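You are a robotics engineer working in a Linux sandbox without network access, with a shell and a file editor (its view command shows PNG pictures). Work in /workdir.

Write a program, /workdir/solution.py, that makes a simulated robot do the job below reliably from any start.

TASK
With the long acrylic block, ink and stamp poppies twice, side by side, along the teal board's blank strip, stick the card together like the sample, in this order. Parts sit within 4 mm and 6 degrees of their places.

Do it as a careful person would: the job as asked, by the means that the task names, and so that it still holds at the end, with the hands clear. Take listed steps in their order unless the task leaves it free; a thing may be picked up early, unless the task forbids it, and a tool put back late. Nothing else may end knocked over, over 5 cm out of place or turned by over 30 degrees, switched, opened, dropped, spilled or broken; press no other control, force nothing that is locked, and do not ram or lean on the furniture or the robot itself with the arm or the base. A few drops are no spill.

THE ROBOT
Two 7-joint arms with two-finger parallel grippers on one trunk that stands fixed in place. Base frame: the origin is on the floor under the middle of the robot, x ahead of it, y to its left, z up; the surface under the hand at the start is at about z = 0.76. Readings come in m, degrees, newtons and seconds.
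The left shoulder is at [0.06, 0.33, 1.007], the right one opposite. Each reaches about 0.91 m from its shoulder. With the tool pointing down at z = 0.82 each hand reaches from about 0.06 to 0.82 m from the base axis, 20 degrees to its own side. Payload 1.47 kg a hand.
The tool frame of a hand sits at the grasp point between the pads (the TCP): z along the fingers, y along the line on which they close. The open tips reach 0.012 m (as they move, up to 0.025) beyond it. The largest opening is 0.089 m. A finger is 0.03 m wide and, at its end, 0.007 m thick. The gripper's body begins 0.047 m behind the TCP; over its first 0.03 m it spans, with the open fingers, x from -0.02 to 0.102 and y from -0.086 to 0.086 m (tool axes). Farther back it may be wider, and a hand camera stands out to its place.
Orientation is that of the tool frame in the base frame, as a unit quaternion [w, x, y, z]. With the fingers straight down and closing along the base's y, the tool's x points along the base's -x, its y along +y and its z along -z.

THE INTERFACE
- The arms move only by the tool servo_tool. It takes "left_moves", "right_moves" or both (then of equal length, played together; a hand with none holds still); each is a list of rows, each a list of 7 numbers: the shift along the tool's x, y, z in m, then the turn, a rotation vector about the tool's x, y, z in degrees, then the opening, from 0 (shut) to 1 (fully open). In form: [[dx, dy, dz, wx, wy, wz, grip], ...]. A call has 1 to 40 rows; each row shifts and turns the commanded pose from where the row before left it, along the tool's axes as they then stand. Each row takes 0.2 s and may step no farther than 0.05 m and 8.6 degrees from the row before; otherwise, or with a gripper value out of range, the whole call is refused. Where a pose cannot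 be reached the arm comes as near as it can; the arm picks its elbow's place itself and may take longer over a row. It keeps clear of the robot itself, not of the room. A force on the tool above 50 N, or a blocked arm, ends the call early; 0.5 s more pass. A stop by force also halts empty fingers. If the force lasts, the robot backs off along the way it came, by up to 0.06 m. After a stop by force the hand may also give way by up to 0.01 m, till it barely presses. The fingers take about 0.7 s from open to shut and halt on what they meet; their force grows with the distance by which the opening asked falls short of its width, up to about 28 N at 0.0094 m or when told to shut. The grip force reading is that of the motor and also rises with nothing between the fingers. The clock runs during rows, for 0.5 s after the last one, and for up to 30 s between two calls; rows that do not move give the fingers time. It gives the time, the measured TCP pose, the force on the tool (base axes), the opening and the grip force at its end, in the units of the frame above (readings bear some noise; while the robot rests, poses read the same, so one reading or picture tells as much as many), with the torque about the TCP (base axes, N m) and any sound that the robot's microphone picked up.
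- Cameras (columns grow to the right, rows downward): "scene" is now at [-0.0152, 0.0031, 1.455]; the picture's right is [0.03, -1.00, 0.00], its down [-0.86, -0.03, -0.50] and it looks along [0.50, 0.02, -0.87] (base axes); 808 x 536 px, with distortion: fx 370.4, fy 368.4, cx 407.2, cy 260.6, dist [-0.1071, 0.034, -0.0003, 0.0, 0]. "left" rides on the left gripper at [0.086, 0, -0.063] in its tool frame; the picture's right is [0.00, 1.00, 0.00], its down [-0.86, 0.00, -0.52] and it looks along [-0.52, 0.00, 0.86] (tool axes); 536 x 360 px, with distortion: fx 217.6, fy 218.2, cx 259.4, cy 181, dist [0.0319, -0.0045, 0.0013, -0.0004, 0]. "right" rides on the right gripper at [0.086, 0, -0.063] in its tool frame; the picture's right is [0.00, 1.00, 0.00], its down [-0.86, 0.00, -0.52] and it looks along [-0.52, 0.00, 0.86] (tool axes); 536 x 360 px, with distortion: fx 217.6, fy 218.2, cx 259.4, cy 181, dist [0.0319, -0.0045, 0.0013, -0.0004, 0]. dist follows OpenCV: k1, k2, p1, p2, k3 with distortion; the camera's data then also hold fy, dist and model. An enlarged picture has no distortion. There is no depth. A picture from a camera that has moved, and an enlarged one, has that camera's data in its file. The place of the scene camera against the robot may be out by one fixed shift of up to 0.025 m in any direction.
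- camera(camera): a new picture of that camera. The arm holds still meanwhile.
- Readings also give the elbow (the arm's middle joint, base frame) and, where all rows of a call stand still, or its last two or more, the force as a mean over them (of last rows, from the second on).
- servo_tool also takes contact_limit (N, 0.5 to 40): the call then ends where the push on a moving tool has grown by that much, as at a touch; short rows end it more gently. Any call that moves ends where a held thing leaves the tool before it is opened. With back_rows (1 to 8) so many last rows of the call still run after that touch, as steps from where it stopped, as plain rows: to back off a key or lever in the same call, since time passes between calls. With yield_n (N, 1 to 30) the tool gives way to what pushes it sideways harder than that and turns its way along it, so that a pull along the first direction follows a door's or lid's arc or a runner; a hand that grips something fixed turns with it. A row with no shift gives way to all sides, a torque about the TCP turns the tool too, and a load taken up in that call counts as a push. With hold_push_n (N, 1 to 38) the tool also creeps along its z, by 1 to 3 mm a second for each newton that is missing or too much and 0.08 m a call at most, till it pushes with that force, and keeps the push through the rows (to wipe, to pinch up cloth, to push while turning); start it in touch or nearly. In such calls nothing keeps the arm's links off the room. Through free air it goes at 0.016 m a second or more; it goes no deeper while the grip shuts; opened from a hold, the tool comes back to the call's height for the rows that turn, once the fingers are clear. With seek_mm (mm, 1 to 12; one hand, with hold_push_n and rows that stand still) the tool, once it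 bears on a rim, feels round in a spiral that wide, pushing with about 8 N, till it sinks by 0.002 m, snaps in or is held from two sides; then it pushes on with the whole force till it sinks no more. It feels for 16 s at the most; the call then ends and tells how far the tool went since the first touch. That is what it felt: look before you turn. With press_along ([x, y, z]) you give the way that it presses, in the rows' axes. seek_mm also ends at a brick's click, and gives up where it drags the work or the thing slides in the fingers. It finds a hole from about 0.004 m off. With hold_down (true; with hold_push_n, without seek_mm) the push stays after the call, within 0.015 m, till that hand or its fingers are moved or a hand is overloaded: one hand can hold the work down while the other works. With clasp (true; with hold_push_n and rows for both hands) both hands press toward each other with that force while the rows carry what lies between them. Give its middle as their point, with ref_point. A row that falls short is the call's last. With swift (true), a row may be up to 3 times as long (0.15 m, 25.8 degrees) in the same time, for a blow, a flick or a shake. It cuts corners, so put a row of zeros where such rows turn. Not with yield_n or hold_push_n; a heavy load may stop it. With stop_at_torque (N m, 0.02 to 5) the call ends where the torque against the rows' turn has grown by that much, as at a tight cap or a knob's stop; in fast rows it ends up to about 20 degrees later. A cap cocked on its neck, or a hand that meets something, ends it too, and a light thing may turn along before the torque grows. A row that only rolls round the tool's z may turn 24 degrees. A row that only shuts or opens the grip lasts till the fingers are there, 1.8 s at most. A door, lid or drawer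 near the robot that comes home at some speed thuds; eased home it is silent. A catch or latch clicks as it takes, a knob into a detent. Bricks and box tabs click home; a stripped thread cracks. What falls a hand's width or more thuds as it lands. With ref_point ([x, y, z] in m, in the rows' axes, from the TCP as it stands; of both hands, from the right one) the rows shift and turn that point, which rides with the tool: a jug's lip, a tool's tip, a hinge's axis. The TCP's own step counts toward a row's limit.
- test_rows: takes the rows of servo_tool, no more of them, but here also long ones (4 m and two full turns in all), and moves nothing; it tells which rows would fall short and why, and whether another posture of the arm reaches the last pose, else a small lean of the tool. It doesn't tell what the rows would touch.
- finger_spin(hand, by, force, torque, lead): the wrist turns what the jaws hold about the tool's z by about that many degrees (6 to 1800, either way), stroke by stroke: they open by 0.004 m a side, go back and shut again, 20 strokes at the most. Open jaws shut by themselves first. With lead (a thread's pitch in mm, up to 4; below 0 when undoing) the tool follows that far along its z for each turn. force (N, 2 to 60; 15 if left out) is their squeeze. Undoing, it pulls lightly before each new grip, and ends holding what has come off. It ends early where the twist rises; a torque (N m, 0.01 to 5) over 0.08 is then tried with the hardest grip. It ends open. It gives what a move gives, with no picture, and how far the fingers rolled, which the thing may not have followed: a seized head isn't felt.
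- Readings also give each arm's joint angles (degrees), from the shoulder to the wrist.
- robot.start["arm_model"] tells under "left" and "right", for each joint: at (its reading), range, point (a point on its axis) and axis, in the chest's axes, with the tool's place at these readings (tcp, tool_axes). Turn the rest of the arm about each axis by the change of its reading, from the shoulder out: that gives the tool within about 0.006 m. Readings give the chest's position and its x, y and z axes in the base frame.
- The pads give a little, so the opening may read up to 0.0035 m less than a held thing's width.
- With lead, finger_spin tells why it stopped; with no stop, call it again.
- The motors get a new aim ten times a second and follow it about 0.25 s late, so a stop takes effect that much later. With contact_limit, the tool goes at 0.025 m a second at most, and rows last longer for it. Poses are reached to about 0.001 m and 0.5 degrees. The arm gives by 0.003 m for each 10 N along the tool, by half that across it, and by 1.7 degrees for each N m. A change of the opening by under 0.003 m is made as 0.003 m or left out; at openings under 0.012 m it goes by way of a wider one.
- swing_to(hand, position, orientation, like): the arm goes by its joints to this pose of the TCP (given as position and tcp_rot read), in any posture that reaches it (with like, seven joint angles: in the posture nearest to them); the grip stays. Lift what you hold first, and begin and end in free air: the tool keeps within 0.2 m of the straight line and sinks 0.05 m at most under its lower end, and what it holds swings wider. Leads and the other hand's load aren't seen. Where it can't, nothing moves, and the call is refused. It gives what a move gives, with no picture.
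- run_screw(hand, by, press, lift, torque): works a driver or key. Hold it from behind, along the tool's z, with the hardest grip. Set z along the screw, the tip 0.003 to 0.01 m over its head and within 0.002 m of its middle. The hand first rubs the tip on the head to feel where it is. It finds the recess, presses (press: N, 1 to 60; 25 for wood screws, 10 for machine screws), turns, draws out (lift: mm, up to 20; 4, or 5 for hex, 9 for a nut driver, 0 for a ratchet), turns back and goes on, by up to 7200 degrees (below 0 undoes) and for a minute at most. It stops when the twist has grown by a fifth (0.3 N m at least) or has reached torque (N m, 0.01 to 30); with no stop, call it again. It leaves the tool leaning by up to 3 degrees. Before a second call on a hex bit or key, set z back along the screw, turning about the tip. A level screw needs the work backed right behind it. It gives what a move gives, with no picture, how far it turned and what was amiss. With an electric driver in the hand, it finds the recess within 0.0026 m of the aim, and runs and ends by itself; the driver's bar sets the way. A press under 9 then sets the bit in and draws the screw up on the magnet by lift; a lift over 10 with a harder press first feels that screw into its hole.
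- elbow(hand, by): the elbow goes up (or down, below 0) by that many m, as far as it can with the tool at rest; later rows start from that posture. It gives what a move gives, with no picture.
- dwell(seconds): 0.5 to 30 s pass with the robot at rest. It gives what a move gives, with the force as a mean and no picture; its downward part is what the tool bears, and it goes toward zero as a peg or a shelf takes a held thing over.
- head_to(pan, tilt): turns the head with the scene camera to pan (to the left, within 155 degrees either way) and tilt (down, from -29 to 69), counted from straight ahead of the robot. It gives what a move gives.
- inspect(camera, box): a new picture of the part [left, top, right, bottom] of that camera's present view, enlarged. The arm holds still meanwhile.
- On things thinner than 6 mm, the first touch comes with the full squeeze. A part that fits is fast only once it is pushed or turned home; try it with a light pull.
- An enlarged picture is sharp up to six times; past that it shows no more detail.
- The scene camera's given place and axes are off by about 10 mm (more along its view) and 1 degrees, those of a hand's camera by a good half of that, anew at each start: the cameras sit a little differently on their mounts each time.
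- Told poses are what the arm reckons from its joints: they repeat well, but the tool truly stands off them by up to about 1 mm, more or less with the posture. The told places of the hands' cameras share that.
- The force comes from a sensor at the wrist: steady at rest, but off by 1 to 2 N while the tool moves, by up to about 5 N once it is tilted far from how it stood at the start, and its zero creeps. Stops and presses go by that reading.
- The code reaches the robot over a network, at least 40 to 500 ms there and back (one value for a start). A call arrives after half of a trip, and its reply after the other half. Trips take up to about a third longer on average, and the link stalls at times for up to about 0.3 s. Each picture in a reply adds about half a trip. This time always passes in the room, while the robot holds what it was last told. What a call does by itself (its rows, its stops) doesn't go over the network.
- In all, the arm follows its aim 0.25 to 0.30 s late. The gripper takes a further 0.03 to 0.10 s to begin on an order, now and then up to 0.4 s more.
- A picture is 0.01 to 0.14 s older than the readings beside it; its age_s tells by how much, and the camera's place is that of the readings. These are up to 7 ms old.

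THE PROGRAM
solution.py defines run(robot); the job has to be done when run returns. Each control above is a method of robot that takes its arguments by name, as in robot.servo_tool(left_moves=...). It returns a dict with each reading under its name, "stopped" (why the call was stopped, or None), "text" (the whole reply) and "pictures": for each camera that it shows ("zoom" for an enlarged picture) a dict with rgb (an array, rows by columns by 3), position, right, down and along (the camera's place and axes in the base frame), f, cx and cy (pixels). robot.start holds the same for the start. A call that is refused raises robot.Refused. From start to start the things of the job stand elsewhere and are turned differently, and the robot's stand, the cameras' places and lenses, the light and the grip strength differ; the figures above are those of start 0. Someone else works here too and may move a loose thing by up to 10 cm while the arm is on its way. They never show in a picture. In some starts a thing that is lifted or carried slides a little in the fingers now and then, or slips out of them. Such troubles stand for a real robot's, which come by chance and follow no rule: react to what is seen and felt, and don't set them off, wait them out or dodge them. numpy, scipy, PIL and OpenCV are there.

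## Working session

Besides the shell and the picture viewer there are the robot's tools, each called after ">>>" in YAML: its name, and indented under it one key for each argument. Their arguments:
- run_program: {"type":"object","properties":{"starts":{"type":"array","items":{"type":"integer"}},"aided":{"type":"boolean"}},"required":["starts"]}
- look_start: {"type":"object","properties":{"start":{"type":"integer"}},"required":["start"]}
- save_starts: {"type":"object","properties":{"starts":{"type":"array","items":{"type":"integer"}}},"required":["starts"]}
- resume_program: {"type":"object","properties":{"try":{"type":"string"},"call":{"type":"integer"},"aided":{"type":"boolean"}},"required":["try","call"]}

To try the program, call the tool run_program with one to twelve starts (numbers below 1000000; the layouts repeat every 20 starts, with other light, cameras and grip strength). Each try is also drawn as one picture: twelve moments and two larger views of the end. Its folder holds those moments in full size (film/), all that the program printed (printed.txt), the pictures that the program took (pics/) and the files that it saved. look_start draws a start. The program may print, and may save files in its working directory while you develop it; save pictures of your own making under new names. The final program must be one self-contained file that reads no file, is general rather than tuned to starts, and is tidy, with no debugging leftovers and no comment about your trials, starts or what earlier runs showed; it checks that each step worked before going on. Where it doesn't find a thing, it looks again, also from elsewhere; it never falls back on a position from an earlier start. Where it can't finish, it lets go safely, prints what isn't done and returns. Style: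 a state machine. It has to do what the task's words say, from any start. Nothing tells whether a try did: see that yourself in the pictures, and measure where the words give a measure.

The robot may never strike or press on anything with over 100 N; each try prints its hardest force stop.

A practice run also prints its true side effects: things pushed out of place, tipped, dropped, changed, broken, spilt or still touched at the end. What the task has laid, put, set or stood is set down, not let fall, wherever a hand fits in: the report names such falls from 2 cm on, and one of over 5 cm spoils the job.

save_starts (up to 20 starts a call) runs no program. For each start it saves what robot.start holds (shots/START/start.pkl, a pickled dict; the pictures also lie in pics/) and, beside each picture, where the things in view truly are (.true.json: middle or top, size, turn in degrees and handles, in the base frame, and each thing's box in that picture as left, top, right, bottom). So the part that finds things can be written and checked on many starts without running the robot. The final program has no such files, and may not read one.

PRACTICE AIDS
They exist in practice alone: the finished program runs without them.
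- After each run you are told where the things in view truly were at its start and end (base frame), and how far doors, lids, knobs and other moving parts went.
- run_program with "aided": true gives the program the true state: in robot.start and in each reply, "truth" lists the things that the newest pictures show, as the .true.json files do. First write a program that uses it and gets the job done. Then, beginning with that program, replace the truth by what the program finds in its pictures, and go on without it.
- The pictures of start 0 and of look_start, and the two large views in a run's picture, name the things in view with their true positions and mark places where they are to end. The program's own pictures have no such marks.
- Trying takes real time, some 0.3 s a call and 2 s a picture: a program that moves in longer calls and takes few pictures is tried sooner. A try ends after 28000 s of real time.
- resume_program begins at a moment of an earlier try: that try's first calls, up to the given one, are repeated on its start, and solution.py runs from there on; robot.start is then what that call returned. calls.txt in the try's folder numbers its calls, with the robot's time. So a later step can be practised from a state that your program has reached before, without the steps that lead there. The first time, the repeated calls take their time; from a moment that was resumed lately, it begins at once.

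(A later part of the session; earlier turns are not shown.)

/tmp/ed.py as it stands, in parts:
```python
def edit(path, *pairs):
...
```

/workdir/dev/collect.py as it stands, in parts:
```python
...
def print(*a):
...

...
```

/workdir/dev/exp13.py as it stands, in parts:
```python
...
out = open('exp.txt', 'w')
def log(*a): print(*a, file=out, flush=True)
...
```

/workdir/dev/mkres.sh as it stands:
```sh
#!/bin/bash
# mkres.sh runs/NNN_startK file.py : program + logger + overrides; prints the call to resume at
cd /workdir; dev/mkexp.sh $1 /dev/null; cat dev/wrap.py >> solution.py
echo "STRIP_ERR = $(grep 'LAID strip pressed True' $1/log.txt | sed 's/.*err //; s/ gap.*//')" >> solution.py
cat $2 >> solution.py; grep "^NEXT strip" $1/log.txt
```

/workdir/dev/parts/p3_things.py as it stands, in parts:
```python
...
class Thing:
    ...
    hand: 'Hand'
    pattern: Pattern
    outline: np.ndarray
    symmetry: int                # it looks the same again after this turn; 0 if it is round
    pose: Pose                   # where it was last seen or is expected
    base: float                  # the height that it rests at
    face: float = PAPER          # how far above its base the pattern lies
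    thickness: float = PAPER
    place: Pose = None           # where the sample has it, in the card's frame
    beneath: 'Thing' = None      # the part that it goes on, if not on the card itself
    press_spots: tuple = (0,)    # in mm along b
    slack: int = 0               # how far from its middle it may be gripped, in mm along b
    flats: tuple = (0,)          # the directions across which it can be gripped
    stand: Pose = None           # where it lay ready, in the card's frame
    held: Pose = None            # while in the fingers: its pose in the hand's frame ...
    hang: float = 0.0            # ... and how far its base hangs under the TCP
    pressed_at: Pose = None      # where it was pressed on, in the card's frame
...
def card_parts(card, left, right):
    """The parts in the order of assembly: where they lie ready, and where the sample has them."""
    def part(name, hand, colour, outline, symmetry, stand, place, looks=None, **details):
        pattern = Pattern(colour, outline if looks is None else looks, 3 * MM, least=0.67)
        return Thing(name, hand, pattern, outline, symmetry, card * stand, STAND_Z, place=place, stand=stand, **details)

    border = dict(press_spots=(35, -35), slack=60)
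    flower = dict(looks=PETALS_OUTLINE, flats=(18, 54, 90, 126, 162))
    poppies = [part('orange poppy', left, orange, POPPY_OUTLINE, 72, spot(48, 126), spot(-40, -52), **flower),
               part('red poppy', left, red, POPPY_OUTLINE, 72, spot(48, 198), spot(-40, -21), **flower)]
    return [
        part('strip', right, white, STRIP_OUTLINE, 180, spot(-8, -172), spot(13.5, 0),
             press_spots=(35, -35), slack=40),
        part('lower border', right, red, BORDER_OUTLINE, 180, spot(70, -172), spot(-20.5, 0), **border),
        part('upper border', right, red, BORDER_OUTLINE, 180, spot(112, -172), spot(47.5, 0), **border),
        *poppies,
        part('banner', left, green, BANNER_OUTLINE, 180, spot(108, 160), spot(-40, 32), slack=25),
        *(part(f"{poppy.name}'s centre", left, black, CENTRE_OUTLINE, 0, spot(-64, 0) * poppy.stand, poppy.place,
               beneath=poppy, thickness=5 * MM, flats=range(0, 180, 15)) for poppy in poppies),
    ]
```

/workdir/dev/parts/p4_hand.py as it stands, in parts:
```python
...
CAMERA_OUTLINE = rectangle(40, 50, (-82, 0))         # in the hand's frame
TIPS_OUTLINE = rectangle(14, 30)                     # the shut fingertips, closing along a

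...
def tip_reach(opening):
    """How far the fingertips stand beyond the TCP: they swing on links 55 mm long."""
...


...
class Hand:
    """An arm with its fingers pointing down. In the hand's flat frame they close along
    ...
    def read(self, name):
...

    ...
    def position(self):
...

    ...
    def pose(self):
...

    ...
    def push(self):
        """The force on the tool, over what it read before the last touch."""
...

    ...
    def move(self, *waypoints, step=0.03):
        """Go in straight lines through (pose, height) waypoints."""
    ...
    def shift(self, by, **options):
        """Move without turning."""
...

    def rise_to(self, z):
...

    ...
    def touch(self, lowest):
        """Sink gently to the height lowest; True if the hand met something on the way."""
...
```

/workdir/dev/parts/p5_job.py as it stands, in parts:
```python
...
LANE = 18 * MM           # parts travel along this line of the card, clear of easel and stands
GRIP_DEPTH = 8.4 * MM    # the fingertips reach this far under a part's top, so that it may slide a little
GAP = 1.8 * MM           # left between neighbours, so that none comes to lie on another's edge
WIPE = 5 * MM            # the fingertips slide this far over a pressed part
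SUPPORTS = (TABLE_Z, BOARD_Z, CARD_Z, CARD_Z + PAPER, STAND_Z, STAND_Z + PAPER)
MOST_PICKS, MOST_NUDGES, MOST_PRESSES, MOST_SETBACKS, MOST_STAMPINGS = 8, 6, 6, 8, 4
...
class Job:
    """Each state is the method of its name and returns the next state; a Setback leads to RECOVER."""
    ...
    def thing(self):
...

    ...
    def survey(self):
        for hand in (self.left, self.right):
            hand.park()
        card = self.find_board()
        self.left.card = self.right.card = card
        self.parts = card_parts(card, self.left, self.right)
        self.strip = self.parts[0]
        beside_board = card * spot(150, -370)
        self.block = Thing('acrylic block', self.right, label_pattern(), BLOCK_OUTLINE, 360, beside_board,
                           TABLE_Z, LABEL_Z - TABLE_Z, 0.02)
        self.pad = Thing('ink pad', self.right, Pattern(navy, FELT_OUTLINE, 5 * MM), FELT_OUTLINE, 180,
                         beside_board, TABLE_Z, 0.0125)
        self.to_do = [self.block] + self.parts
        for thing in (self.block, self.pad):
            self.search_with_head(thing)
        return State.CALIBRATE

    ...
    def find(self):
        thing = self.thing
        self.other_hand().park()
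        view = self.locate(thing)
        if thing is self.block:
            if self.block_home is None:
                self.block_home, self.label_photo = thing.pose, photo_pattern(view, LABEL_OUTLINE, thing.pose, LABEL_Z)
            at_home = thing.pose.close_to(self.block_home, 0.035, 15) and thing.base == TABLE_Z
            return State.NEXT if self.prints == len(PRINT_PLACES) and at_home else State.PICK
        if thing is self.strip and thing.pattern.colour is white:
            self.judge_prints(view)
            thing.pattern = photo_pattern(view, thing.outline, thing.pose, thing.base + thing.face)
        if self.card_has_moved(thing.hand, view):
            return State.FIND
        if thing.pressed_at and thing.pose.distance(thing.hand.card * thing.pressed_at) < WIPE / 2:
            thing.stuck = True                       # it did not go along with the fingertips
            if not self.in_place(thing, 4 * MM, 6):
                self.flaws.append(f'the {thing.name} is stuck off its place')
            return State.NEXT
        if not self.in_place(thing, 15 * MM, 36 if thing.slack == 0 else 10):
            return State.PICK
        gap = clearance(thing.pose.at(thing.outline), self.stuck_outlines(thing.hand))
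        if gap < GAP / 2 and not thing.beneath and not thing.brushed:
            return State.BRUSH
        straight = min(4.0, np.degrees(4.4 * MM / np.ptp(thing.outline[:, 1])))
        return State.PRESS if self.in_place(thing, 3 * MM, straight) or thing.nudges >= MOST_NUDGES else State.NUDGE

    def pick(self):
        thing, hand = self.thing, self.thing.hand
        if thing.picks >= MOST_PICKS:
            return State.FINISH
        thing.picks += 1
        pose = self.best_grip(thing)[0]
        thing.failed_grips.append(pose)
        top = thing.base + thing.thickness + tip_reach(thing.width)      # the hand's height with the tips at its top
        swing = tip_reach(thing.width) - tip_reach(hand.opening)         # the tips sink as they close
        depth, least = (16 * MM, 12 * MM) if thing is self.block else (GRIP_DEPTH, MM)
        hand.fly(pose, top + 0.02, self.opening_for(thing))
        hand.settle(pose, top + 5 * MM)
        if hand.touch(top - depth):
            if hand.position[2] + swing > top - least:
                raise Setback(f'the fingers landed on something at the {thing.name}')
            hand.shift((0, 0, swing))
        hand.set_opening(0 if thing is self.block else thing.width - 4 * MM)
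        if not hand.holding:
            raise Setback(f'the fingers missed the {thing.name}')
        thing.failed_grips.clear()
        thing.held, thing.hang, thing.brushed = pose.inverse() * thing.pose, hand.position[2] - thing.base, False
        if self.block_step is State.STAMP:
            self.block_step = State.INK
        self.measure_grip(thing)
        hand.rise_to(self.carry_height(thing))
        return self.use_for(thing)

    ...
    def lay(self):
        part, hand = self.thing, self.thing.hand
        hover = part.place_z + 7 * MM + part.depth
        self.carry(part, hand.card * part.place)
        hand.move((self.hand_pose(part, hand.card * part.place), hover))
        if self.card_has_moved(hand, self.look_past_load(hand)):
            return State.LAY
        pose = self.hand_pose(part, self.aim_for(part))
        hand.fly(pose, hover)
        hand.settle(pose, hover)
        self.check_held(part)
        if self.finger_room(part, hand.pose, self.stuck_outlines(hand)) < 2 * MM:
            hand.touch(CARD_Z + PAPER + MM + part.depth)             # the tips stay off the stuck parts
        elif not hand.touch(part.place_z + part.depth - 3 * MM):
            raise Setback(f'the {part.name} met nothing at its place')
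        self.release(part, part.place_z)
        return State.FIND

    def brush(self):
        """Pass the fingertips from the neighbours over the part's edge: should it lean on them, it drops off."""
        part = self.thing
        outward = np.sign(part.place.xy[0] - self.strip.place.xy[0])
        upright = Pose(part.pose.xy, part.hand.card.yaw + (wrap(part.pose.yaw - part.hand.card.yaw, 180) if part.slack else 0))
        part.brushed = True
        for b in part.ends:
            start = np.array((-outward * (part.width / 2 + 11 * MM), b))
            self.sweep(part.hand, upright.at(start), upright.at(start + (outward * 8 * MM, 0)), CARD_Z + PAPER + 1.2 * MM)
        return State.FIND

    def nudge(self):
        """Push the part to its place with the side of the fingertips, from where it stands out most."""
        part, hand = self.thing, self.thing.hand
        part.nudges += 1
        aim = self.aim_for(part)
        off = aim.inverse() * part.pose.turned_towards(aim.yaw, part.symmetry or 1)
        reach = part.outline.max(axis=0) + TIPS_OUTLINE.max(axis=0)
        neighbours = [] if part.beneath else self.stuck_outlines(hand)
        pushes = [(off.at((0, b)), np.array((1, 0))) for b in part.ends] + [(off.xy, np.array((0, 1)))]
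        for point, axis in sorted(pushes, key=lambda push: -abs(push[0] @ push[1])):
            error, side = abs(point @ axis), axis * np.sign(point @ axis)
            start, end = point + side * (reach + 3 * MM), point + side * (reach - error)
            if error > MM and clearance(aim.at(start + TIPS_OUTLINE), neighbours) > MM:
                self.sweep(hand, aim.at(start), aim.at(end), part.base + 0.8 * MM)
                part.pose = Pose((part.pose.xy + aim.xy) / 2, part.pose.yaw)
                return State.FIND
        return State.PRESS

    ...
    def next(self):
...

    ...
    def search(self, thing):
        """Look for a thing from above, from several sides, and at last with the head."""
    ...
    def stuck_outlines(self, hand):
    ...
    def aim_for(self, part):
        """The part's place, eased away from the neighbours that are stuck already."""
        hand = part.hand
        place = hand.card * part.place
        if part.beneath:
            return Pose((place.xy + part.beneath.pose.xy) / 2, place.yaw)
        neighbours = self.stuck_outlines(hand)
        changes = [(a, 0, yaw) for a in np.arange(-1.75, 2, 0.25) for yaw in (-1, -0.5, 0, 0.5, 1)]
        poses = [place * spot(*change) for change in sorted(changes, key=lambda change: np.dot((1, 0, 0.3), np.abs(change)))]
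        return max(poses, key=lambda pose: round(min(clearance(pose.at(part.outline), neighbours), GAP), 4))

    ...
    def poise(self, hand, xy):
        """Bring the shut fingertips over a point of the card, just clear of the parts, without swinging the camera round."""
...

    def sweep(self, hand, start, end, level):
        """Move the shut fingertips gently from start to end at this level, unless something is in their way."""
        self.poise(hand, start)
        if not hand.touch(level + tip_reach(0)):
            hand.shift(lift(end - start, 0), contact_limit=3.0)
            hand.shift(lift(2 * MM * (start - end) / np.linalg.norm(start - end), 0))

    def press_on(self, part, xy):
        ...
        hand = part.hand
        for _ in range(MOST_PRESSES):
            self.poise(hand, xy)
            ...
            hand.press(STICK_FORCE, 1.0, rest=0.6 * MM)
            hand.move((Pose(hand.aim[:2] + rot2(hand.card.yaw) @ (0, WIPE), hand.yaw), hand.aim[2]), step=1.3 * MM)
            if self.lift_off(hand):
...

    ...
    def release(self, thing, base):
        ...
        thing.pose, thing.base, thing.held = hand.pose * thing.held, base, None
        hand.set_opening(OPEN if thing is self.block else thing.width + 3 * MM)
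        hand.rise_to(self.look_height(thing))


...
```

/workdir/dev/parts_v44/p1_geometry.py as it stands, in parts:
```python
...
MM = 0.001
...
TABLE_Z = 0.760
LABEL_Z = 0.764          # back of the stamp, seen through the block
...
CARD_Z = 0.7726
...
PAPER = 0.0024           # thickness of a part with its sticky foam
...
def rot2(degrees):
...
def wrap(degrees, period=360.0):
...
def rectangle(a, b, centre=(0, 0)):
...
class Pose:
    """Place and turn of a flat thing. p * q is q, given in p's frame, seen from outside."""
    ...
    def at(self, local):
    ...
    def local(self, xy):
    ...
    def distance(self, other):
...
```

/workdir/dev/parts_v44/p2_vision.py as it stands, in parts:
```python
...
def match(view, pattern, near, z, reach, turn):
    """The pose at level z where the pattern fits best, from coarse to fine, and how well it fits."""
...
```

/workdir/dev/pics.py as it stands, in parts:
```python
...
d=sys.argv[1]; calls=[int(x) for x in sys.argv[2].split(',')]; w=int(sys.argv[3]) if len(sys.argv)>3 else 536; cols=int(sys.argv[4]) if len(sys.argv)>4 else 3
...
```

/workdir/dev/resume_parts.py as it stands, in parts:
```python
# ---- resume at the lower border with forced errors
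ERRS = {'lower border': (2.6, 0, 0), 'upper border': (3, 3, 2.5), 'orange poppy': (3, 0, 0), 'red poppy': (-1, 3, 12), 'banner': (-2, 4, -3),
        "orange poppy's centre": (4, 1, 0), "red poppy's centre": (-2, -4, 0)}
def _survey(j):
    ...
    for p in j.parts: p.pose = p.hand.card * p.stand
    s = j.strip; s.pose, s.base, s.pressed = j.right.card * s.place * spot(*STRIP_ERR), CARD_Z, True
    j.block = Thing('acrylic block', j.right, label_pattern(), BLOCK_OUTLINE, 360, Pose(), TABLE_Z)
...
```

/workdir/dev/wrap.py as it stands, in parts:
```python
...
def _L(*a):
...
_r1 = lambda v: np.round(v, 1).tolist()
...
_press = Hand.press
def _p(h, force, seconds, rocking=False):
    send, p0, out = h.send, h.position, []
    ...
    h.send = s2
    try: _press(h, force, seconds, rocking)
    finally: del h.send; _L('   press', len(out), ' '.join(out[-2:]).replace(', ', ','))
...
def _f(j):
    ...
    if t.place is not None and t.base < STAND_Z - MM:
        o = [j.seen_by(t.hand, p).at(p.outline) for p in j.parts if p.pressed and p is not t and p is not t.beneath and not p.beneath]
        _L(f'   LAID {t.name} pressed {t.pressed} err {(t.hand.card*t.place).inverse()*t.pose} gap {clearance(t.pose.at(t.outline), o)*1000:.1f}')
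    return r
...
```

```bash
cd /workdir/dev/parts; PYTHONPATH=.. python3 - <<'EOF'
from ed import edit
edit('p5_job.py',
 ("""        upright = Pose(part.pose.xy, part.hand.card.yaw + (wrap(part.pose.yaw - part.hand.card.yaw, 180) if part.slack else 0))
""", ""),
 ("""            self.sweep(part.hand, upright.at(start), upright.at(start + (outward * 8 * MM, 0)), CARD_Z + PAPER + 1.2 * MM)
""", """            self.sweep(part.pose.at(start), part.pose.at(start + (outward * 8 * MM, 0)), CARD_Z + PAPER + 1.2 * MM)
"""),
 ("self.sweep(hand, aim.at(start), aim.at(end), part.base + 0.8 * MM)", "self.sweep(aim.at(start), aim.at(end), part.base + 0.8 * MM)"),
 ("""    def sweep(self, hand, start, end, level):
        \"\"\"Move the shut fingertips gently from start to end at this level, unless something is in their way.\"\"\"
        self.poise(hand, start)
""", """    def sweep(self, start, end, level):
        \"\"\"Move the shut fingertips gently from start to end at this level, unless something is in their way.\"\"\"
        hand = self.thing.hand
        self.poise(hand, start)
"""),
 ("""        if thing.pressed_at and thing.pose.distance(thing.hand.card * thing.pressed_at) < WIPE / 2:
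""", """        pressed_at, thing.pressed_at = thing.pressed_at, None
        if pressed_at and thing.pose.distance(thing.hand.card * pressed_at) < WIPE / 2:
"""))
edit('../wrap.py', ("def _p(h, force, seconds, rocking=False):", "def _p(h, force, seconds, rest=0.0):"), ("_press(h, force, seconds, rocking)", "_press(h, force, seconds, rest)"),
 ("if p.pressed and p is not t", "if p.stuck and p is not t"), ("pressed {t.pressed}", "pressed {t.stuck}"))
edit('../resume_parts.py', ("s.pose, s.base, s.pressed", "s.pose, s.base, s.stuck"), ("'red poppy': (-1, 3, 12)", "'red poppy': (-2, 3.5, 0)"))
EOF
cd /workdir; cat >> dev/resume_parts.py <<'EOF'
# side-push test of every bond at the end
def _finish(j, _f=Job.finish):
    h = j.left
    def truth(): return sorted((t['name'][:12], round(t['centre'][0]*1000), round(t['centre'][1]*1000)) for t in j.robot.camera(camera='scene')['truth'] if 'poppy' in t['name'] and 'stamp' not in t['name'] or 'cream' in t['name'] or 'banner' in t['name'])
    for p in (j.parts[6], j.parts[7], j.parts[5], j.parts[3], j.parts[4]):
        j.to_do = [p]; a = truth()
        start = p.pose.at((0, 0)) + rot2(h.card.yaw) @ (-(p.width / 2 + 10 * MM), 0)
        h.rise_to(0.82); h.move((Pose(start, h.yaw), 0.82)); j.poise(h, start); h.touch(p.base + 0.8 * MM + tip_reach(0)); F = []
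        for k in range(12):
            h.shift((0.6 * MM, 0, 0)); F.append(round(float(-h.push[0]), 1))
            if F[-1] > 4: break
        h.shift((-3 * MM, 0, 0)); h.rise_to(0.82); _L('BOND', p.name, F, [(x, y) for x, y in zip(a, truth()) if x != y])
    j.to_do = []
    return _f(j)
Job.finish = _finish
EOF
dev/mkres.sh runs/040_start12 dev/resume_parts.py
```

```text
NEXT strip call 256 t 389.0 cpu 29
```

>>> resume_program:
  try: "040_start12"
  call: 256
  aided: true

```text
start 12: the program ran to its end; ended at 2195 s after 1189 calls; force stops 0; side effects: pc centre is still touched; picture: runs/052_start12/film.png
truly, at the start (base frame, m): long acrylic block middle [0.533, -0.257, 0.772], turned 44.0 degrees; blank strip middle [0.287, -0.112, 0.78], turned -90.0 degrees; red dotted border middle [0.365, -0.112, 0.78], turned -90.0 degrees; red dotted border middle [0.407, -0.112, 0.78], turned -90.0 degrees; green banner middle [0.403, 0.22, 0.78], turned -90.0 degrees; red paper poppy middle [0.343, 0.258, 0.78], turned -90.0 degrees; orange paper poppy middle [0.343, 0.186, 0.78], turned -90.0 degrees; black poppy centre middle [0.279, 0.258, 0.781], turned -90.0 degrees; black poppy centre middle [0.279, 0.186, 0.781], turned -90.0 degrees; sample card easel middle [0.404, 0.06, 0.831], turned -90.0 degrees; teal layout board middle [0.335, 0.06, 0.769], turned -90.0 degrees; cream card base middle [0.295, 0.06, 0.772], turned -90.0 degrees; black ink pad middle [0.332, -0.272, 0.769], turned -8.0 degrees; dragonfly cling stamp middle [0.645, 0.255, 0.767], turned -79.0 degrees; grid paper middle [0.634, 0.104, 0.763], its own corners [[0.495, 0.321, 0.763], [0.494, -0.111, 0.763], [0.773, -0.112, 0.763], [0.774, 0.32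, 0.763]], 100% lying open; poppy field cling stamp middle [0.533, -0.257, 0.762], turned -136.0 degrees
truly, at the end (base frame, m): long acrylic block middle [0.533, -0.257, 0.772], turned 44.0 degrees; blank strip middle [0.309, 0.059, 0.774], turned -89.0 degrees; red dotted border middle [0.275, 0.06, 0.774], turned -89.0 degrees; red dotted border middle [0.343, 0.061, 0.774], turned -89.0 degrees; green banner middle [0.253, 0.094, 0.774], turned -92.0 degrees; red paper poppy middle [0.253, 0.039, 0.774], turned -90.0 degrees; orange paper poppy middle [0.258, 0.01, 0.774], turned -90.0 degrees; black poppy centre middle [0.35, 0.499, 1.053], turned -90.0 degrees; black poppy centre middle [0.257, 0.01, 0.777], turned -91.0 degrees; stamp cleaner spray trigger middle [0.498, -0.62, 0.94], turned to -0.0 degrees (shut 0.0, open 20.0); stamp cleaner spray middle [0.525, -0.635, 0.872], turned -30.0 degrees; stamp scrub pad middle [0.545, -0.5, 0.767], turned -93.0 degrees; black ink pad middle [0.332, -0.269, 0.769], turned -6.0 degrees; plate of the stamping platform middle [0.576, 0.62, 0.775], turned to -0.2 degrees (shut 0.0, open 108.0); butterfly cling stamp middle [0.58, 0.62, 0.77], turned 90.0 degrees; stamping platform middle [0.588, 0.62, 0.77], turned -90.0 degrees
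truly, parts that move: plate of the stamping platform turns from 0 (shut) to 108 (open) degrees: -0.2 at the start, -0.2 to -0.2 on the way, -0.2 at the end; stamp cleaner spray trigger turns from 0 (shut) to 20 (open) degrees: -0 at the start, -0 to -0 on the way, -0 at the end
find: the red poppy's centre is not seen clearly
find: the red poppy's centre is not seen clearly
find: the red poppy's centre is not seen clearly
find: the red poppy's centre is not seen clearly
find: the red poppy's centre is not seen clearly
find: the red poppy's centre is not seen clearly
find: the red poppy's centre is not seen clearly
find: the red poppy's centre is not seen clearly
find: the red poppy's centre is not seen clearly
Not done: the red poppy's centre is not stuck on.
```

```bash
cd /workdir; d=$(ls -d runs/* | tail -1); cat $d/printed.txt; grep -E "LAID|^NUDGE|^BRUSH|CLING|SETBACK|BOND|FINAL|easel|STOP" $d/log.txt | cut -c1-220
```

```text
find: the red poppy's centre is not seen clearly
find: the red poppy's centre is not seen clearly
find: the red poppy's centre is not seen clearly
find: the red poppy's centre is not seen clearly
find: the red poppy's centre is not seen clearly
find: the red poppy's centre is not seen clearly
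find: the red poppy's centre is not seen clearly
find: the red poppy's centre is not seen clearly
find: the red poppy's centre is not seen clearly
Not done: the red poppy's centre is not stuck on.
      true sample card easel: (404, 60, 831, -90, 0)
   LAID lower border pressed False err (0.3,0.2,0.6) gap -0.1
BRUSH lower border call 29 t 439.9 cpu 3
   LAID lower border pressed False err (0.2,0.3,0.6) gap -0.1
   LAID lower border pressed True err (0.3,0.7,0.6) gap -0.2
   LAID upper border pressed False err (4.6,2.9,2.8) gap 2.9
NUDGE upper border call 101 t 549.6 cpu 8
      true sample card easel: (411, 58, 831, -86, 0)
      true sample card easel: (413, 58, 831, -86, 0)
      true sample card easel: (414, 58, 831, -85, 0)
   LAID upper border pressed False err (-0.6,3.3,0.9) gap -0.1
BRUSH upper border call 110 t 562.9 cpu 8
   LAID upper border pressed False err (-0.2,4.0,1.2) gap -0.1
NUDGE upper border call 127 t 590.9 cpu 9
   LAID upper border pressed False err (-0.3,1.1,0.8) gap 0.2
   LAID upper border pressed True err (-0.1,1.1,0.9) gap 0.4
   LAID orange poppy pressed False err (2.6,-0.4,-0.9) gap 0.2
BRUSH orange poppy call 201 t 704.2 cpu 13
   LAID orange poppy pressed False err (2.4,-0.2,-1.4) gap 0.4
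   LAID orange poppy pressed False err (2.1,2.3,-0.3) gap 0.7
NUDGE orange poppy call 231 t 754.2 cpu 14
   LAID orange poppy pressed False err (2.6,2.3,0.5) gap 0.2
NUDGE orange poppy call 240 t 772.0 cpu 14
   LAID orange poppy pressed False err (2.1,2.3,-0.9) gap 0.7
NUDGE orange poppy call 251 t 791.1 cpu 14
   LAID orange poppy pressed False err (2.3,2.4,-0.0) gap 0.5
NUDGE orange poppy call 261 t 809.6 cpu 15
   LAID orange poppy pressed False err (2.7,2.3,-0.2) gap 0.1
NUDGE orange poppy call 273 t 831.2 cpu 15
   LAID orange poppy pressed False err (2.4,2.3,0.1) gap 0.3
NUDGE orange poppy call 283 t 849.9 cpu 15
   LAID orange poppy pressed False err (2.1,2.5,-0.8) gap 0.7
   LAID orange poppy pressed True err (2.0,2.5,-0.4) gap 0.8
   LAID red poppy pressed False err (-2.0,3.3,-0.9) gap 4.4
NUDGE red poppy call 337 t 939.9 cpu 17
   LAID red poppy pressed False err (-1.7,0.1,-0.1) gap 4.2
   LAID red poppy pressed True err (-2.0,-0.1,-0.8) gap 4.4
   LAID banner pressed False err (-2.2,4.1,-2.7) gap 4.8
NUDGE banner call 396 t 1029.0 cpu 19
   LAID banner pressed False err (-2.8,3.0,-2.0) gap 5.9
NUDGE banner call 406 t 1043.1 cpu 20
   LAID banner pressed False err (-2.3,3.1,-2.3) gap 5.2
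NUDGE banner call 415 t 1056.0 cpu 20
   LAID banner pressed False err (-2.7,2.9,-2.1) gap 5.7
NUDGE banner call 425 t 1070.8 cpu 21
   LAID banner pressed False err (-2.4,2.8,-2.4) gap 5.2
NUDGE banner call 436 t 1086.5 cpu 21
   LAID banner pressed False err (-2.4,2.7,-2.2) gap 5.4
NUDGE banner call 447 t 1102.1 cpu 22
   LAID banner pressed False err (-2.5,2.7,-2.2) gap 5.5
   LAID banner pressed True err (-2.5,2.6,-2.3) gap 5.4
   LAID orange poppy's centre pressed False err (5.4,1.5,0.1) gap 4.0
NUDGE orange poppy's centre call 496 t 1170.2 cpu 24
   LAID orange poppy's centre pressed False err (2.0,1.5,0.0) gap 7.3
   LAID orange poppy's centre pressed True err (1.9,1.7,-0.0) gap 7.4
   SETBACK find the red poppy's centre is not seen clearly
   SETBACK find the red poppy's centre is not seen clearly
   SETBACK find the red poppy's centre is not seen clearly
   SETBACK find the red poppy's centre is not seen clearly
   SETBACK find the red poppy's centre is not seen clearly
   SETBACK find the red poppy's centre is not seen clearly
   SETBACK find the red poppy's centre is not seen clearly
   SETBACK find the red poppy's centre is not seen clearly
   SETBACK find the red poppy's centre is not seen clearly
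BOND orange poppy's centre [-0.1, 0.6, 2.5, 2.5, 4.3] [(('black poppy ', 257, 10), ('black poppy ', 241, 10)), (('black poppy ', 310, 114), ('black poppy ', 257, 10)), (('green banner', 252, 95), ('green banner', 253, 95
BOND red poppy's centre [-0.1, 0.1, -0.0, -0.0, -0.0, -0.0, 0.1, 0.1, -0.0, 0.1, 0.2, -0.0] [(('black poppy ', 241, 10), ('black poppy ', 257, 10)), (('black poppy ', 257, 10), ('black poppy ', 289, 133)), (('green banne
BOND banner [-0.0, -0.0, -0.1, 0.2, 0.1, 0.2, 0.2, 0.3, 0.7, 3.0, 3.1, 5.4] [(('black poppy ', 257, 10), ('black poppy ', 237, 94)), (('black poppy ', 289, 133), ('black poppy ', 257, 10)), (('green banner', 252, 94), ('
BOND orange poppy [-0.8, -0.0, 0.3, -0.0, -0.0, 1.3, 2.6, 2.5, 4.8] [(('black poppy ', 237, 94), ('black poppy ', 237, 10)), (('green banner', 253, 95), ('green banner', 252, 94))]
BOND red poppy [0.2, 0.2, 0.2, -0.0, 0.1, 0.1, 0.3, 0.2, 0.3, 0.1, 0.1, 1.5] [(('black poppy ', 237, 10), ('black poppy ', 235, 38)), (('green banner', 252, 94), ('green banner', 253, 94))]
FINAL card [0.295, 0.06, 0.772] -90.0 | blastr 1,-1,1,z2 | redbor 1,0,1,z2 | redbor 1,1,1,z2 | greban -2,2,-2,z2 | redpop -2,0,0,z2 | orapop 3,2,0,z2 | blacen 95,460,0,z281 | blacen 2,2,-1,z5
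```

```bash
cd /workdir; d=runs/052_start12; n=$(grep -n "^FIND red poppy's centre" $d/log.txt | head -1 | cut -d: -f1); sed -n "$n,+42p" $d/log.txt | cut -c1-170; echo ...; n=$(grep -n "^NUDGE banner" $d/log.txt | head -1 | cut -d: -f1); sed -n "$n,+28p" $d/log.txt | cut -c1-170; n=$(grep -n "^BRUSH orange" $d/log.txt | head -1 | cut -d: -f1); sed -n "$n,+48p" $d/log.txt | grep -v "pic \|cardfit" | cut -c1-150
```

```text
FIND red poppy's centre call 524 t 1205.8 cpu 25
   pic 69 call 527
   see red poppy's centre (279.1,258.4,0.2) q 0.85 near (279.1,258.4,0.2) base 778.8 card (-16.0,198.0,0.0)
PICK red poppy's centre call 527 t 1211.3 cpu 25
   settle off [0.2, 0.2, 0.1] yaw -0.2 n 530 j7 -63.1
   touch False at [278.2, 259.3, 801.0] tip 775.1 low 801.3 F [-0.2, 0.0, -0.3]
      true black poppy centre: (278, 258, 781, -90, 0)
   open 8.0 gap 12.0 gf 18.0 at [278.7, 258.9, 801.5] F [0.3, 0.3, 0.4]
   pic 70 call 533
      true black poppy centre: (279, 258, 781, -90, 0)
   see red poppy's centre (278.3,258.3,-0.0) q 0.89 near (278.7,258.9,-0.0) base 778.8 card (-16.8,197.9,-0.2)
   held (-0.6,0.4,-90.0) hang 22.7 gap 12.0 gf 18.0
      true black poppy centre: (279, 258, 794, -90, 0)
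LAY red poppy's centre call 534 t 1220.6 cpu 25
      true black poppy centre: (313, 39, 793, -89, 4)
      true black poppy centre: (256, 39, 794, -88, 6)
      true black poppy centre: (257, 10, 777, -91, 0)
      true black poppy centre: (256, 39, 788, -88, 6)
   pic 71 call 538
   cardfit (295.2,60.6,0.3) rel (-0.6,0.2,0.1)
   aim (-41.0,-21.0,0.0)
      true black poppy centre: (253, 35, 788, -88, 6)
      true black poppy centre: (253, 36, 788, -88, 6)
      true black poppy centre: (253, 34, 788, -87, 6)
      true black poppy centre: (253, 34, 788, -88, 6)
   settle off [0.1, -0.4, -0.2] yaw -0.2 n 543 j7 -33.8
      true black poppy centre: (252, 35, 782, -88, 6)
      true black poppy centre: (257, 10, 777, -91, 0)
   touch False at [252.1, 36.2, 802.1] tip 776.1 low 801.9 F [-0.1, 0.1, 0.2]
      true black poppy centre: (253, 35, 780, -85, 25)
   open 15.0 gap 14.4 gf 0.0 at [252.4, 36.1, 802.2] F [0.2, 0.3, 0.7]
      true black poppy centre: (257, 34, 805, -90, 89)
FIND red poppy's centre call 546 t 1236.9 cpu 25
      true black poppy centre: (260, 34, 805, -90, 89)
   pic 72 call 548
   see red poppy's centre None q 0.67 near (251.7,35.6,0.1) base 775.0
      true black poppy centre: (260, 34, 912, -90, 89)
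      true black poppy centre: (260, 4, 912, -89, 89)
   pic 73 call 551
      true black poppy centre: (261, 5, 912, -89, 89)
      true black poppy centre: (257, 10, 777, -91, 0)
   see red poppy's centre None q 0.67 near (251.7,35.6,0.1) base 760.0
   see red poppy's centre (277.1,140.0,0.1) q 0.68 near (251.7,35.6,0.1) base 772.6 card (-17.7,79.5,-0.2)
...
NUDGE banner call 396 t 1029.0 cpu 19
   aim (-40.0,32.0,0.0)
   open 0.0 gap 0.0 gf 23.0 at [254.5, 101.6, 830.8] F [0.3, 0.5, 0.3]
   settle off [-0.0, -0.2, 0.3] yaw -0.2 n 400 j7 -47.2
   touch False at [253.5, 146.0, 799.2] tip 773.9 low 798.7 F [-0.2, -0.1, 0.3]
      true green banner: (253, 95, 774, -92, 0)
FIND banner call 403 t 1039.2 cpu 19
   pic 52 call 406
   see banner (252.8,95.6,-2.0) q 0.93 near (254.5,94.7,-2.7) base 772.6 card (-42.8,35.0,-2.0)
   cardfit (295.7,60.7,0.0) rel (0.1,0.1,0.0)
   LAID banner pressed False err (-2.8,3.0,-2.0) gap 5.9
NUDGE banner call 406 t 1043.1 cpu 20
   aim (-40.0,32.0,0.0)
   open 0.0 gap 0.0 gf 23.2 at [254.8, 104.3, 830.6] F [0.2, 0.2, 0.3]
   settle off [-0.1, 0.1, 0.2] yaw -0.2 n 409 j7 -38.4
   touch False at [232.6, 85.8, 798.8] tip 773.5 low 798.7 F [0.0, -0.2, -0.3]
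      true blank strip: (308, 60, 774, -89, 0)
      true green banner: (252, 95, 774, -92, 0)
FIND banner call 412 t 1052.1 cpu 20
   pic 53 call 415
   see banner (253.0,94.8,-2.0) q 0.93 near (254.2,94.1,-2.0) base 772.6 card (-42.6,34.1,-2.0)
   cardfit (295.5,60.0,0.3) rel (-0.1,-0.7,0.3)
   LAID banner pressed False err (-2.3,3.1,-2.3) gap 5.2
NUDGE banner call 415 t 1056.0 cpu 20
   aim (-40.0,32.0,0.0)
   open 0.0 gap 0.0 gf 22.8 at [253.0, 95.3, 830.0] F [0.3, 0.2, 0.5]
   settle off [-0.0, 0.2, 0.3] yaw -0.0 n 419 j7 -47.2
   touch False at [253.1, 144.7, 798.6] tip 773.3 low 798.7 F [-0.1, -0.1, 0.0]
FIND banner call 422 t 1066.6 cpu 21
BRUSH orange poppy call 201 t 704.2 cpu 13
   open 0.0 gap 0.0 gf 22.4 at [257.7, 8.4, 830.2] F [-0.1, 0.4, 0.6]
   settle off [-0.3, -0.2, -0.2] yaw -0.1 n 206 j7 -32.7
   touch False at [281.4, 8.0, 801.7] tip 776.4 low 801.5 F [0.3, -0.2, 0.2]
FIND orange poppy call 209 t 717.6 cpu 13
   see orange poppy (258.7,7.8,-1.1) q 0.93 near (258.4,7.8,-0.6) base 772.6 card (-37.1,-52.4,-1.3)
   LAID orange poppy pressed False err (2.4,-0.2,-1.4) gap 0.4
PRESS orange poppy call 212 t 723.9 cpu 13
   open 0.0 gap 0.0 gf 22.8 at [258.4, 8.6, 830.7] F [0.1, 0.2, 0.3]
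   settle off [-0.2, -0.6, -0.2] yaw 0.3 n 217 j7 -29.8
   touch True at [258.6, 7.2, 800.2] tip 774.9 low 797.3 F [-0.3, 0.7, 1.3]
   press 5 [0.1,-0.2,-0.2][-2.6,2.4,10.0] [0.1,-0.1,0.0][-0.8,-0.8,2.8]
      true orange paper poppy: (258, 11, 773, -90, 0)
      true orange paper poppy: (258, 11, 774, -90, 0)
   lift 774.8 q 0.95
   lift 777.8 q 0.85
   lift 779.3 q 0.80
   lift 780.8 q 0.73
FIND orange poppy call 228 t 746.8 cpu 14
   see orange poppy (258.2,10.5,0.0) q 0.92 near (258.7,7.8,-1.1) base 772.6 card (-38.0,-49.6,-0.3)
   LAID orange poppy pressed False err (2.1,2.3,-0.3) gap 0.7
NUDGE orange poppy call 231 t 754.2 cpu 14
   aim (-40.0,-52.0,0.0)
   open 0.0 gap 0.0 gf 22.4 at [258.8, 8.1, 830.3] F [0.0, 0.5, 0.1]
   settle off [0.3, -0.1, 0.5] yaw -0.3 n 236 j7 -39.0
   touch True at [257.2, 39.9, 798.1] tip 772.8 low 798.7 F [0.3, -0.3, 0.4]
FIND orange poppy call 237 t 765.6 cpu 14
   see orange poppy (258.4,10.6,0.5) q 0.92 near (257.1,9.3,0.0) base 772.6 card (-37.7,-49.6,0.2)
   LAID orange poppy pressed False err (2.6,2.3,0.5) gap 0.2
NUDGE orange poppy call 240 t 772.0 cpu 14
   aim (-40.0,-52.0,0.0)
   open 0.0 gap 0.0 gf 22.6 at [257.3, 10.3, 830.9] F [0.2, -0.1, 0.2]
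   settle off [-0.8, -0.3, -0.7] yaw -0.4 n 245 j7 127.5
   touch False at [258.0, 41.1, 799.1] tip 773.8 low 798.7 F [-0.4, 0.0, 0.3]
      true blank strip: (309, 59, 774, -89, 0)
      true red dotted border: (275, 60, 774, -89, 0)
      true orange paper poppy: (258, 10, 774, -90, 0)
FIND orange poppy call 248 t 784.9 cpu 14
   see orange poppy (258.3,9.8,-0.5) q 0.92 near (257.1,9.4,0.5) base 772.6 card (-37.6,-50.5,-0.5)
```

```bash
cd /workdir; sed -n '/^ *\(659\|66[0-9]\|67[0-9]\)\b/p' runs/052_start12/calls.txt | cut -c1-200 | head -24; python3 dev/pics.py runs/052_start12 52,72 800 2; python3 - <<'EOF'
import glob,re
for f in sorted(glob.glob('runs/0[345]*/log.txt')):
    L=open(f).read().split('\n'); out=[]
    for i,l in enumerate(L):
        m=re.match(r'LAY (.*) call',l)
        if m and L[i-1].startswith('      true') :
            name=m[1]; key={'strip':'blank strip','lower border':'border','upper border':'border','banner':'banner'}.get(name,'poppy centre' if 'centre' in name else name.split()[0]+' paper')
            e=next((k for k in range(i+1,len(L)) if L[k].startswith('   open') or L[k][:1].isupper()),len(L)-1)
            tch=[k for k in range(i,e) if L[k].startswith('   touch')]
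            if not tch: continue
            tr=[eval(x.split(': ')[1]) for x in L[i:tch[-1]] if 'true' in x and key in x and eval(x.split(': ')[1])[2]>777]
            if not tr: continue
            tip=float(re.search(r'tip ([\d.]+)',L[tch[-1]])[1])
            out.append(f"{name[:3]}{name[-3:]} {tr[-1][2]-tip:.0f}/{max(t[4] for t in tr)}")
    if out: print(f[5:-8],' '.join(out))
EOF
```

```text
659 1039.2 s servo_tool
660 1041.3 s servo_tool
661 1043.1 s servo_tool
662 1043.6 s camera
663 1045.5 s servo_tool
664 1046.9 s servo_tool
665 1048.1 s servo_tool
666 1049.3 s servo_tool
667 1050.8 s servo_tool
668 1052.1 s servo_tool
669 1054.2 s servo_tool
670 1056.0 s servo_tool
671 1056.5 s camera
672 1058.7 s servo_tool
673 1060.0 s servo_tool
674 1061.3 s servo_tool
675 1062.5 s servo_tool
676 1063.8 s servo_tool
677 1065.3 s servo_tool
678 1066.6 s servo_tool
679 1068.8 s servo_tool
038_start0 strrip 7/0 lowder 7/0 uppder 8/0 orappy 8/0 redppy 6/0 banner 7/0 oratre 6/1
038_start12 strrip 7/0 lowder 7/1 uppder 8/0 orappy 7/1 redppy 8/1 banner 8/0 oratre 6/2 redtre 6/6 redtre 1/6
038_start2 strrip 8/0 lowder 8/1 uppder 7/0 orappy 7/0 redppy 7/0 banner 8/0 oratre 6/2 oratre 10/2 redtre 7/1 redtre 2/6
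038_start3 strrip 7/1 lowder 8/1 uppder 8/1 orappy 8/0 redppy 8/1 banner 7/1 oratre 6/1 redtre 1/6 redtre 2/8 redtre 1/6 redtre 3/5 redtre 2/6
040_start0 strrip 6/0 lowder 8/1 uppder 7/0 orappy 7/0 redppy 5/1 banner 7/0 oratre 7/1 redtre 6/5
040_start1 strrip 7/1 lowder 8/1 uppder 7/1 orappy 7/0 redppy 7/0 banner 8/1 oratre 6/0 redtre 6/1
040_start12 strrip 7/0 lowder 7/0 uppder 8/0 orappy 6/0 redppy 7/0 banner 7/1 oratre 6/0 redtre 6/0
040_start3 strrip 8/0 lowder 5/1 uppder 7/1 orappy 5/1 redppy 5/1 banner 4/0 oratre 6/2 redtre 6/1
040_start4 strrip 7/0 lowder 8/0
040_start5 strrip 7/1 lowder 8/0 uppder 8/0 orappy 7/0 redppy 5/1 banner 8/1 oratre 6/1 redtre 8/0
040_start6 strrip 7/1 lowder 7/1 uppder 7/0 orappy 7/1 redppy 5/1 banner 7/0 oratre 6/0 redtre 7/4
040_start7 strrip 7/1 lowder 8/1 uppder 7/0 orappy 4/0 redppy 7/0 banner 8/1 oratre 7/1 redtre 5/1
043_start10 strrip 7/0 lowder 6/1
043_start8 strrip 7/0
043_start9 strrip 7/0
044_start12 lowder 8/1 uppder 8/1 orappy 7/0 redppy 7/0 banner 7/1 oratre 6/0 redtre 6/1
052_start12 lowder 7/0 uppder 7/0 orappy 8/1 redppy 8/1 banner 8/1 oratre 6/0 redtre 6/6
```

View /tmp/a.png

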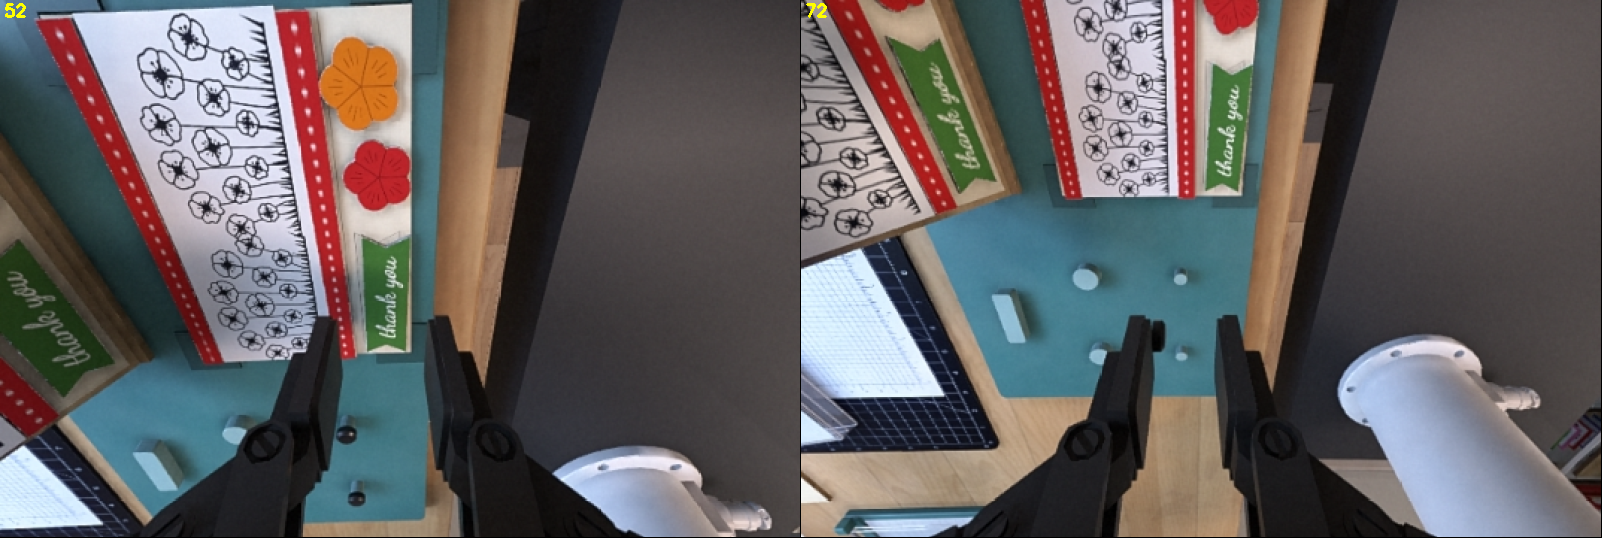

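```bash
cd /workdir/dev/parts; PYTHONPATH=.. python3 - <<'EOF'
from ed import edit
edit('p4_hand.py', ("TIPS_OUTLINE = rectangle(14, 30) ", "TIPS_OUTLINE = rectangle(16, 30) "))
edit('p3_things.py',
 ("    place: Pose = None           # where the sample", "    bite: float = 8.4 * MM       # how far under its top the fingertips grip it, so that it may slide a little\n    place: Pose = None           # where the sample"),
 ("beneath=poppy, thickness=5 * MM, flats=range(0, 180, 15)) for poppy in poppies),", "beneath=poppy, thickness=5 * MM, bite=6 * MM, flats=range(0, 180, 15)) for poppy in poppies),"))
edit('p5_job.py',
 ("GRIP_DEPTH = 8.4 * MM    # the fingertips reach this far under a part's top, so that it may slide a little\n", ""),
 ("WIPE = 5 * MM ", "WIPE = 3 * MM "),
 ("TABLE_Z, LABEL_Z - TABLE_Z, 0.02)", "TABLE_Z, face=LABEL_Z - TABLE_Z, thickness=0.02, bite=16 * MM)"),
 ("        depth, least = (16 * MM, 12 * MM) if thing is self.block else (GRIP_DEPTH, MM)\n", ""),
 ("""        if hand.touch(top - depth):
            if hand.position[2] + swing > top - least:""", """        if hand.touch(top - thing.bite):
            if hand.position[2] + swing > top - (12 * MM if thing is self.block else MM):"""),
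 ("self.stuck_outlines(hand)) < 2 * MM:", "self.stuck_outlines(hand)) < 5 * MM:"),
 ("OPEN if thing is self.block else thing.width + 3 * MM)", "OPEN if thing is self.block else thing.width + 8 * MM)"),
 ("""        hand = part.hand
        for _ in range(MOST_PRESSES):
""", """        hand = part.hand
        wipe = np.copysign(WIPE, part.place.xy[1] - hand.card.local(part.pose.xy)[1]) * rot2(hand.card.yaw)[:, 1]
        for _ in range(MOST_PRESSES):
"""),
 ("hand.move((Pose(hand.aim[:2] + rot2(hand.card.yaw) @ (0, WIPE), hand.yaw), hand.aim[2]), step=1.3 * MM)", "hand.move((Pose(hand.aim[:2] + wipe, hand.yaw), hand.aim[2]), step=1.1 * MM)"))
EOF
cd /workdir; cat >> dev/wrap.py <<'EOF'
_shift = Hand.shift
def _sh(h, by, **k):
    r = _shift(h, by, **k)
    if k.get('contact_limit') == 3.0: _L(f'   sweep {_r1(np.asarray(by)*1000)} stop {r} at {_r1(h.card.local(h.position[:2])*1000)} z {h.position[2]*1000-25.3:.1f} F {_r1(h.push)}')
    return r
Hand.shift = _sh
_lo = Job.lift_off
def _lift(j, h):
    _L(f'   wiped F {_r1(h.push)}'); return _lo(j, h)
Job.lift_off = _lift
EOF
dev/mkres.sh runs/040_start12 dev/resume_parts.py
```

```text
NEXT strip call 256 t 389.0 cpu 29
```

>>> resume_program:
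  try: "040_start12"
  call: 256
  aided: true

```text
start 12: the program ran to its end; ended at 1445 s after 739 calls; force stops 0; side effects: none; picture: runs/053_start12/film.png
truly, at the start (base frame, m): long acrylic block middle [0.533, -0.257, 0.772], turned 44.0 degrees; blank strip middle [0.287, -0.112, 0.78], turned -90.0 degrees; red dotted border middle [0.365, -0.112, 0.78], turned -90.0 degrees; red dotted border middle [0.407, -0.112, 0.78], turned -90.0 degrees; green banner middle [0.403, 0.22, 0.78], turned -90.0 degrees; red paper poppy middle [0.343, 0.258, 0.78], turned -90.0 degrees; orange paper poppy middle [0.343, 0.186, 0.78], turned -90.0 degrees; black poppy centre middle [0.279, 0.258, 0.781], turned -90.0 degrees; black poppy centre middle [0.279, 0.186, 0.781], turned -90.0 degrees; sample card easel middle [0.404, 0.06, 0.831], turned -90.0 degrees; teal layout board middle [0.335, 0.06, 0.769], turned -90.0 degrees; cream card base middle [0.295, 0.06, 0.772], turned -90.0 degrees; black ink pad middle [0.332, -0.272, 0.769], turned -8.0 degrees; dragonfly cling stamp middle [0.645, 0.255, 0.767], turned -79.0 degrees; grid paper middle [0.634, 0.104, 0.763], its own corners [[0.495, 0.321, 0.763], [0.494, -0.111, 0.763], [0.773, -0.112, 0.763], [0.774, 0.32, 0.763]], 100% lying open; poppy field cling stamp middle [0.533, -0.257, 0.762], turned -136.0 degrees
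truly, at the end (base frame, m): long acrylic block middle [0.533, -0.257, 0.772], turned 44.0 degrees; blank strip middle [0.308, 0.06, 0.774], turned -89.0 degrees; red dotted border middle [0.274, 0.06, 0.774], turned -89.0 degrees; red dotted border middle [0.344, 0.06, 0.774], turned -87.0 degrees; green banner middle [0.252, 0.093, 0.774], turned -92.0 degrees; red paper poppy middle [0.257, 0.039, 0.774], turned -88.0 degrees; orange paper poppy middle [0.257, 0.007, 0.774], turned -92.0 degrees; black poppy centre middle [0.257, 0.034, 0.777], turned -88.0 degrees; black poppy centre middle [0.259, 0.007, 0.777], turned -92.0 degrees; stamp cleaner spray trigger middle [0.498, -0.62, 0.94], turned to -0.0 degrees (shut 0.0, open 20.0); stamp cleaner spray middle [0.525, -0.635, 0.872], turned -30.0 degrees; stamp scrub pad middle [0.545, -0.5, 0.767], turned -93.0 degrees; black ink pad middle [0.332, -0.269, 0.769], turned -6.0 degrees; plate of the stamping platform middle [0.576, 0.62, 0.775], turned to -0.2 degrees (shut 0.0, open 108.0); butterfly cling stamp middle [0.58, 0.62, 0.77], turned 90.0 degrees; stamping platform middle [0.588, 0.62, 0.77], turned -90.0 degrees
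truly, parts that move: plate of the stamping platform turns from 0 (shut) to 108 (open) degrees: -0.2 at the start, -0.2 to -0.2 on the way, -0.2 at the end; stamp cleaner spray trigger turns from 0 (shut) to 20 (open) degrees: -0 at the start, -0 to -0 on the way, -0 at the end
Not done: the red poppy's centre is stuck off its place.
```

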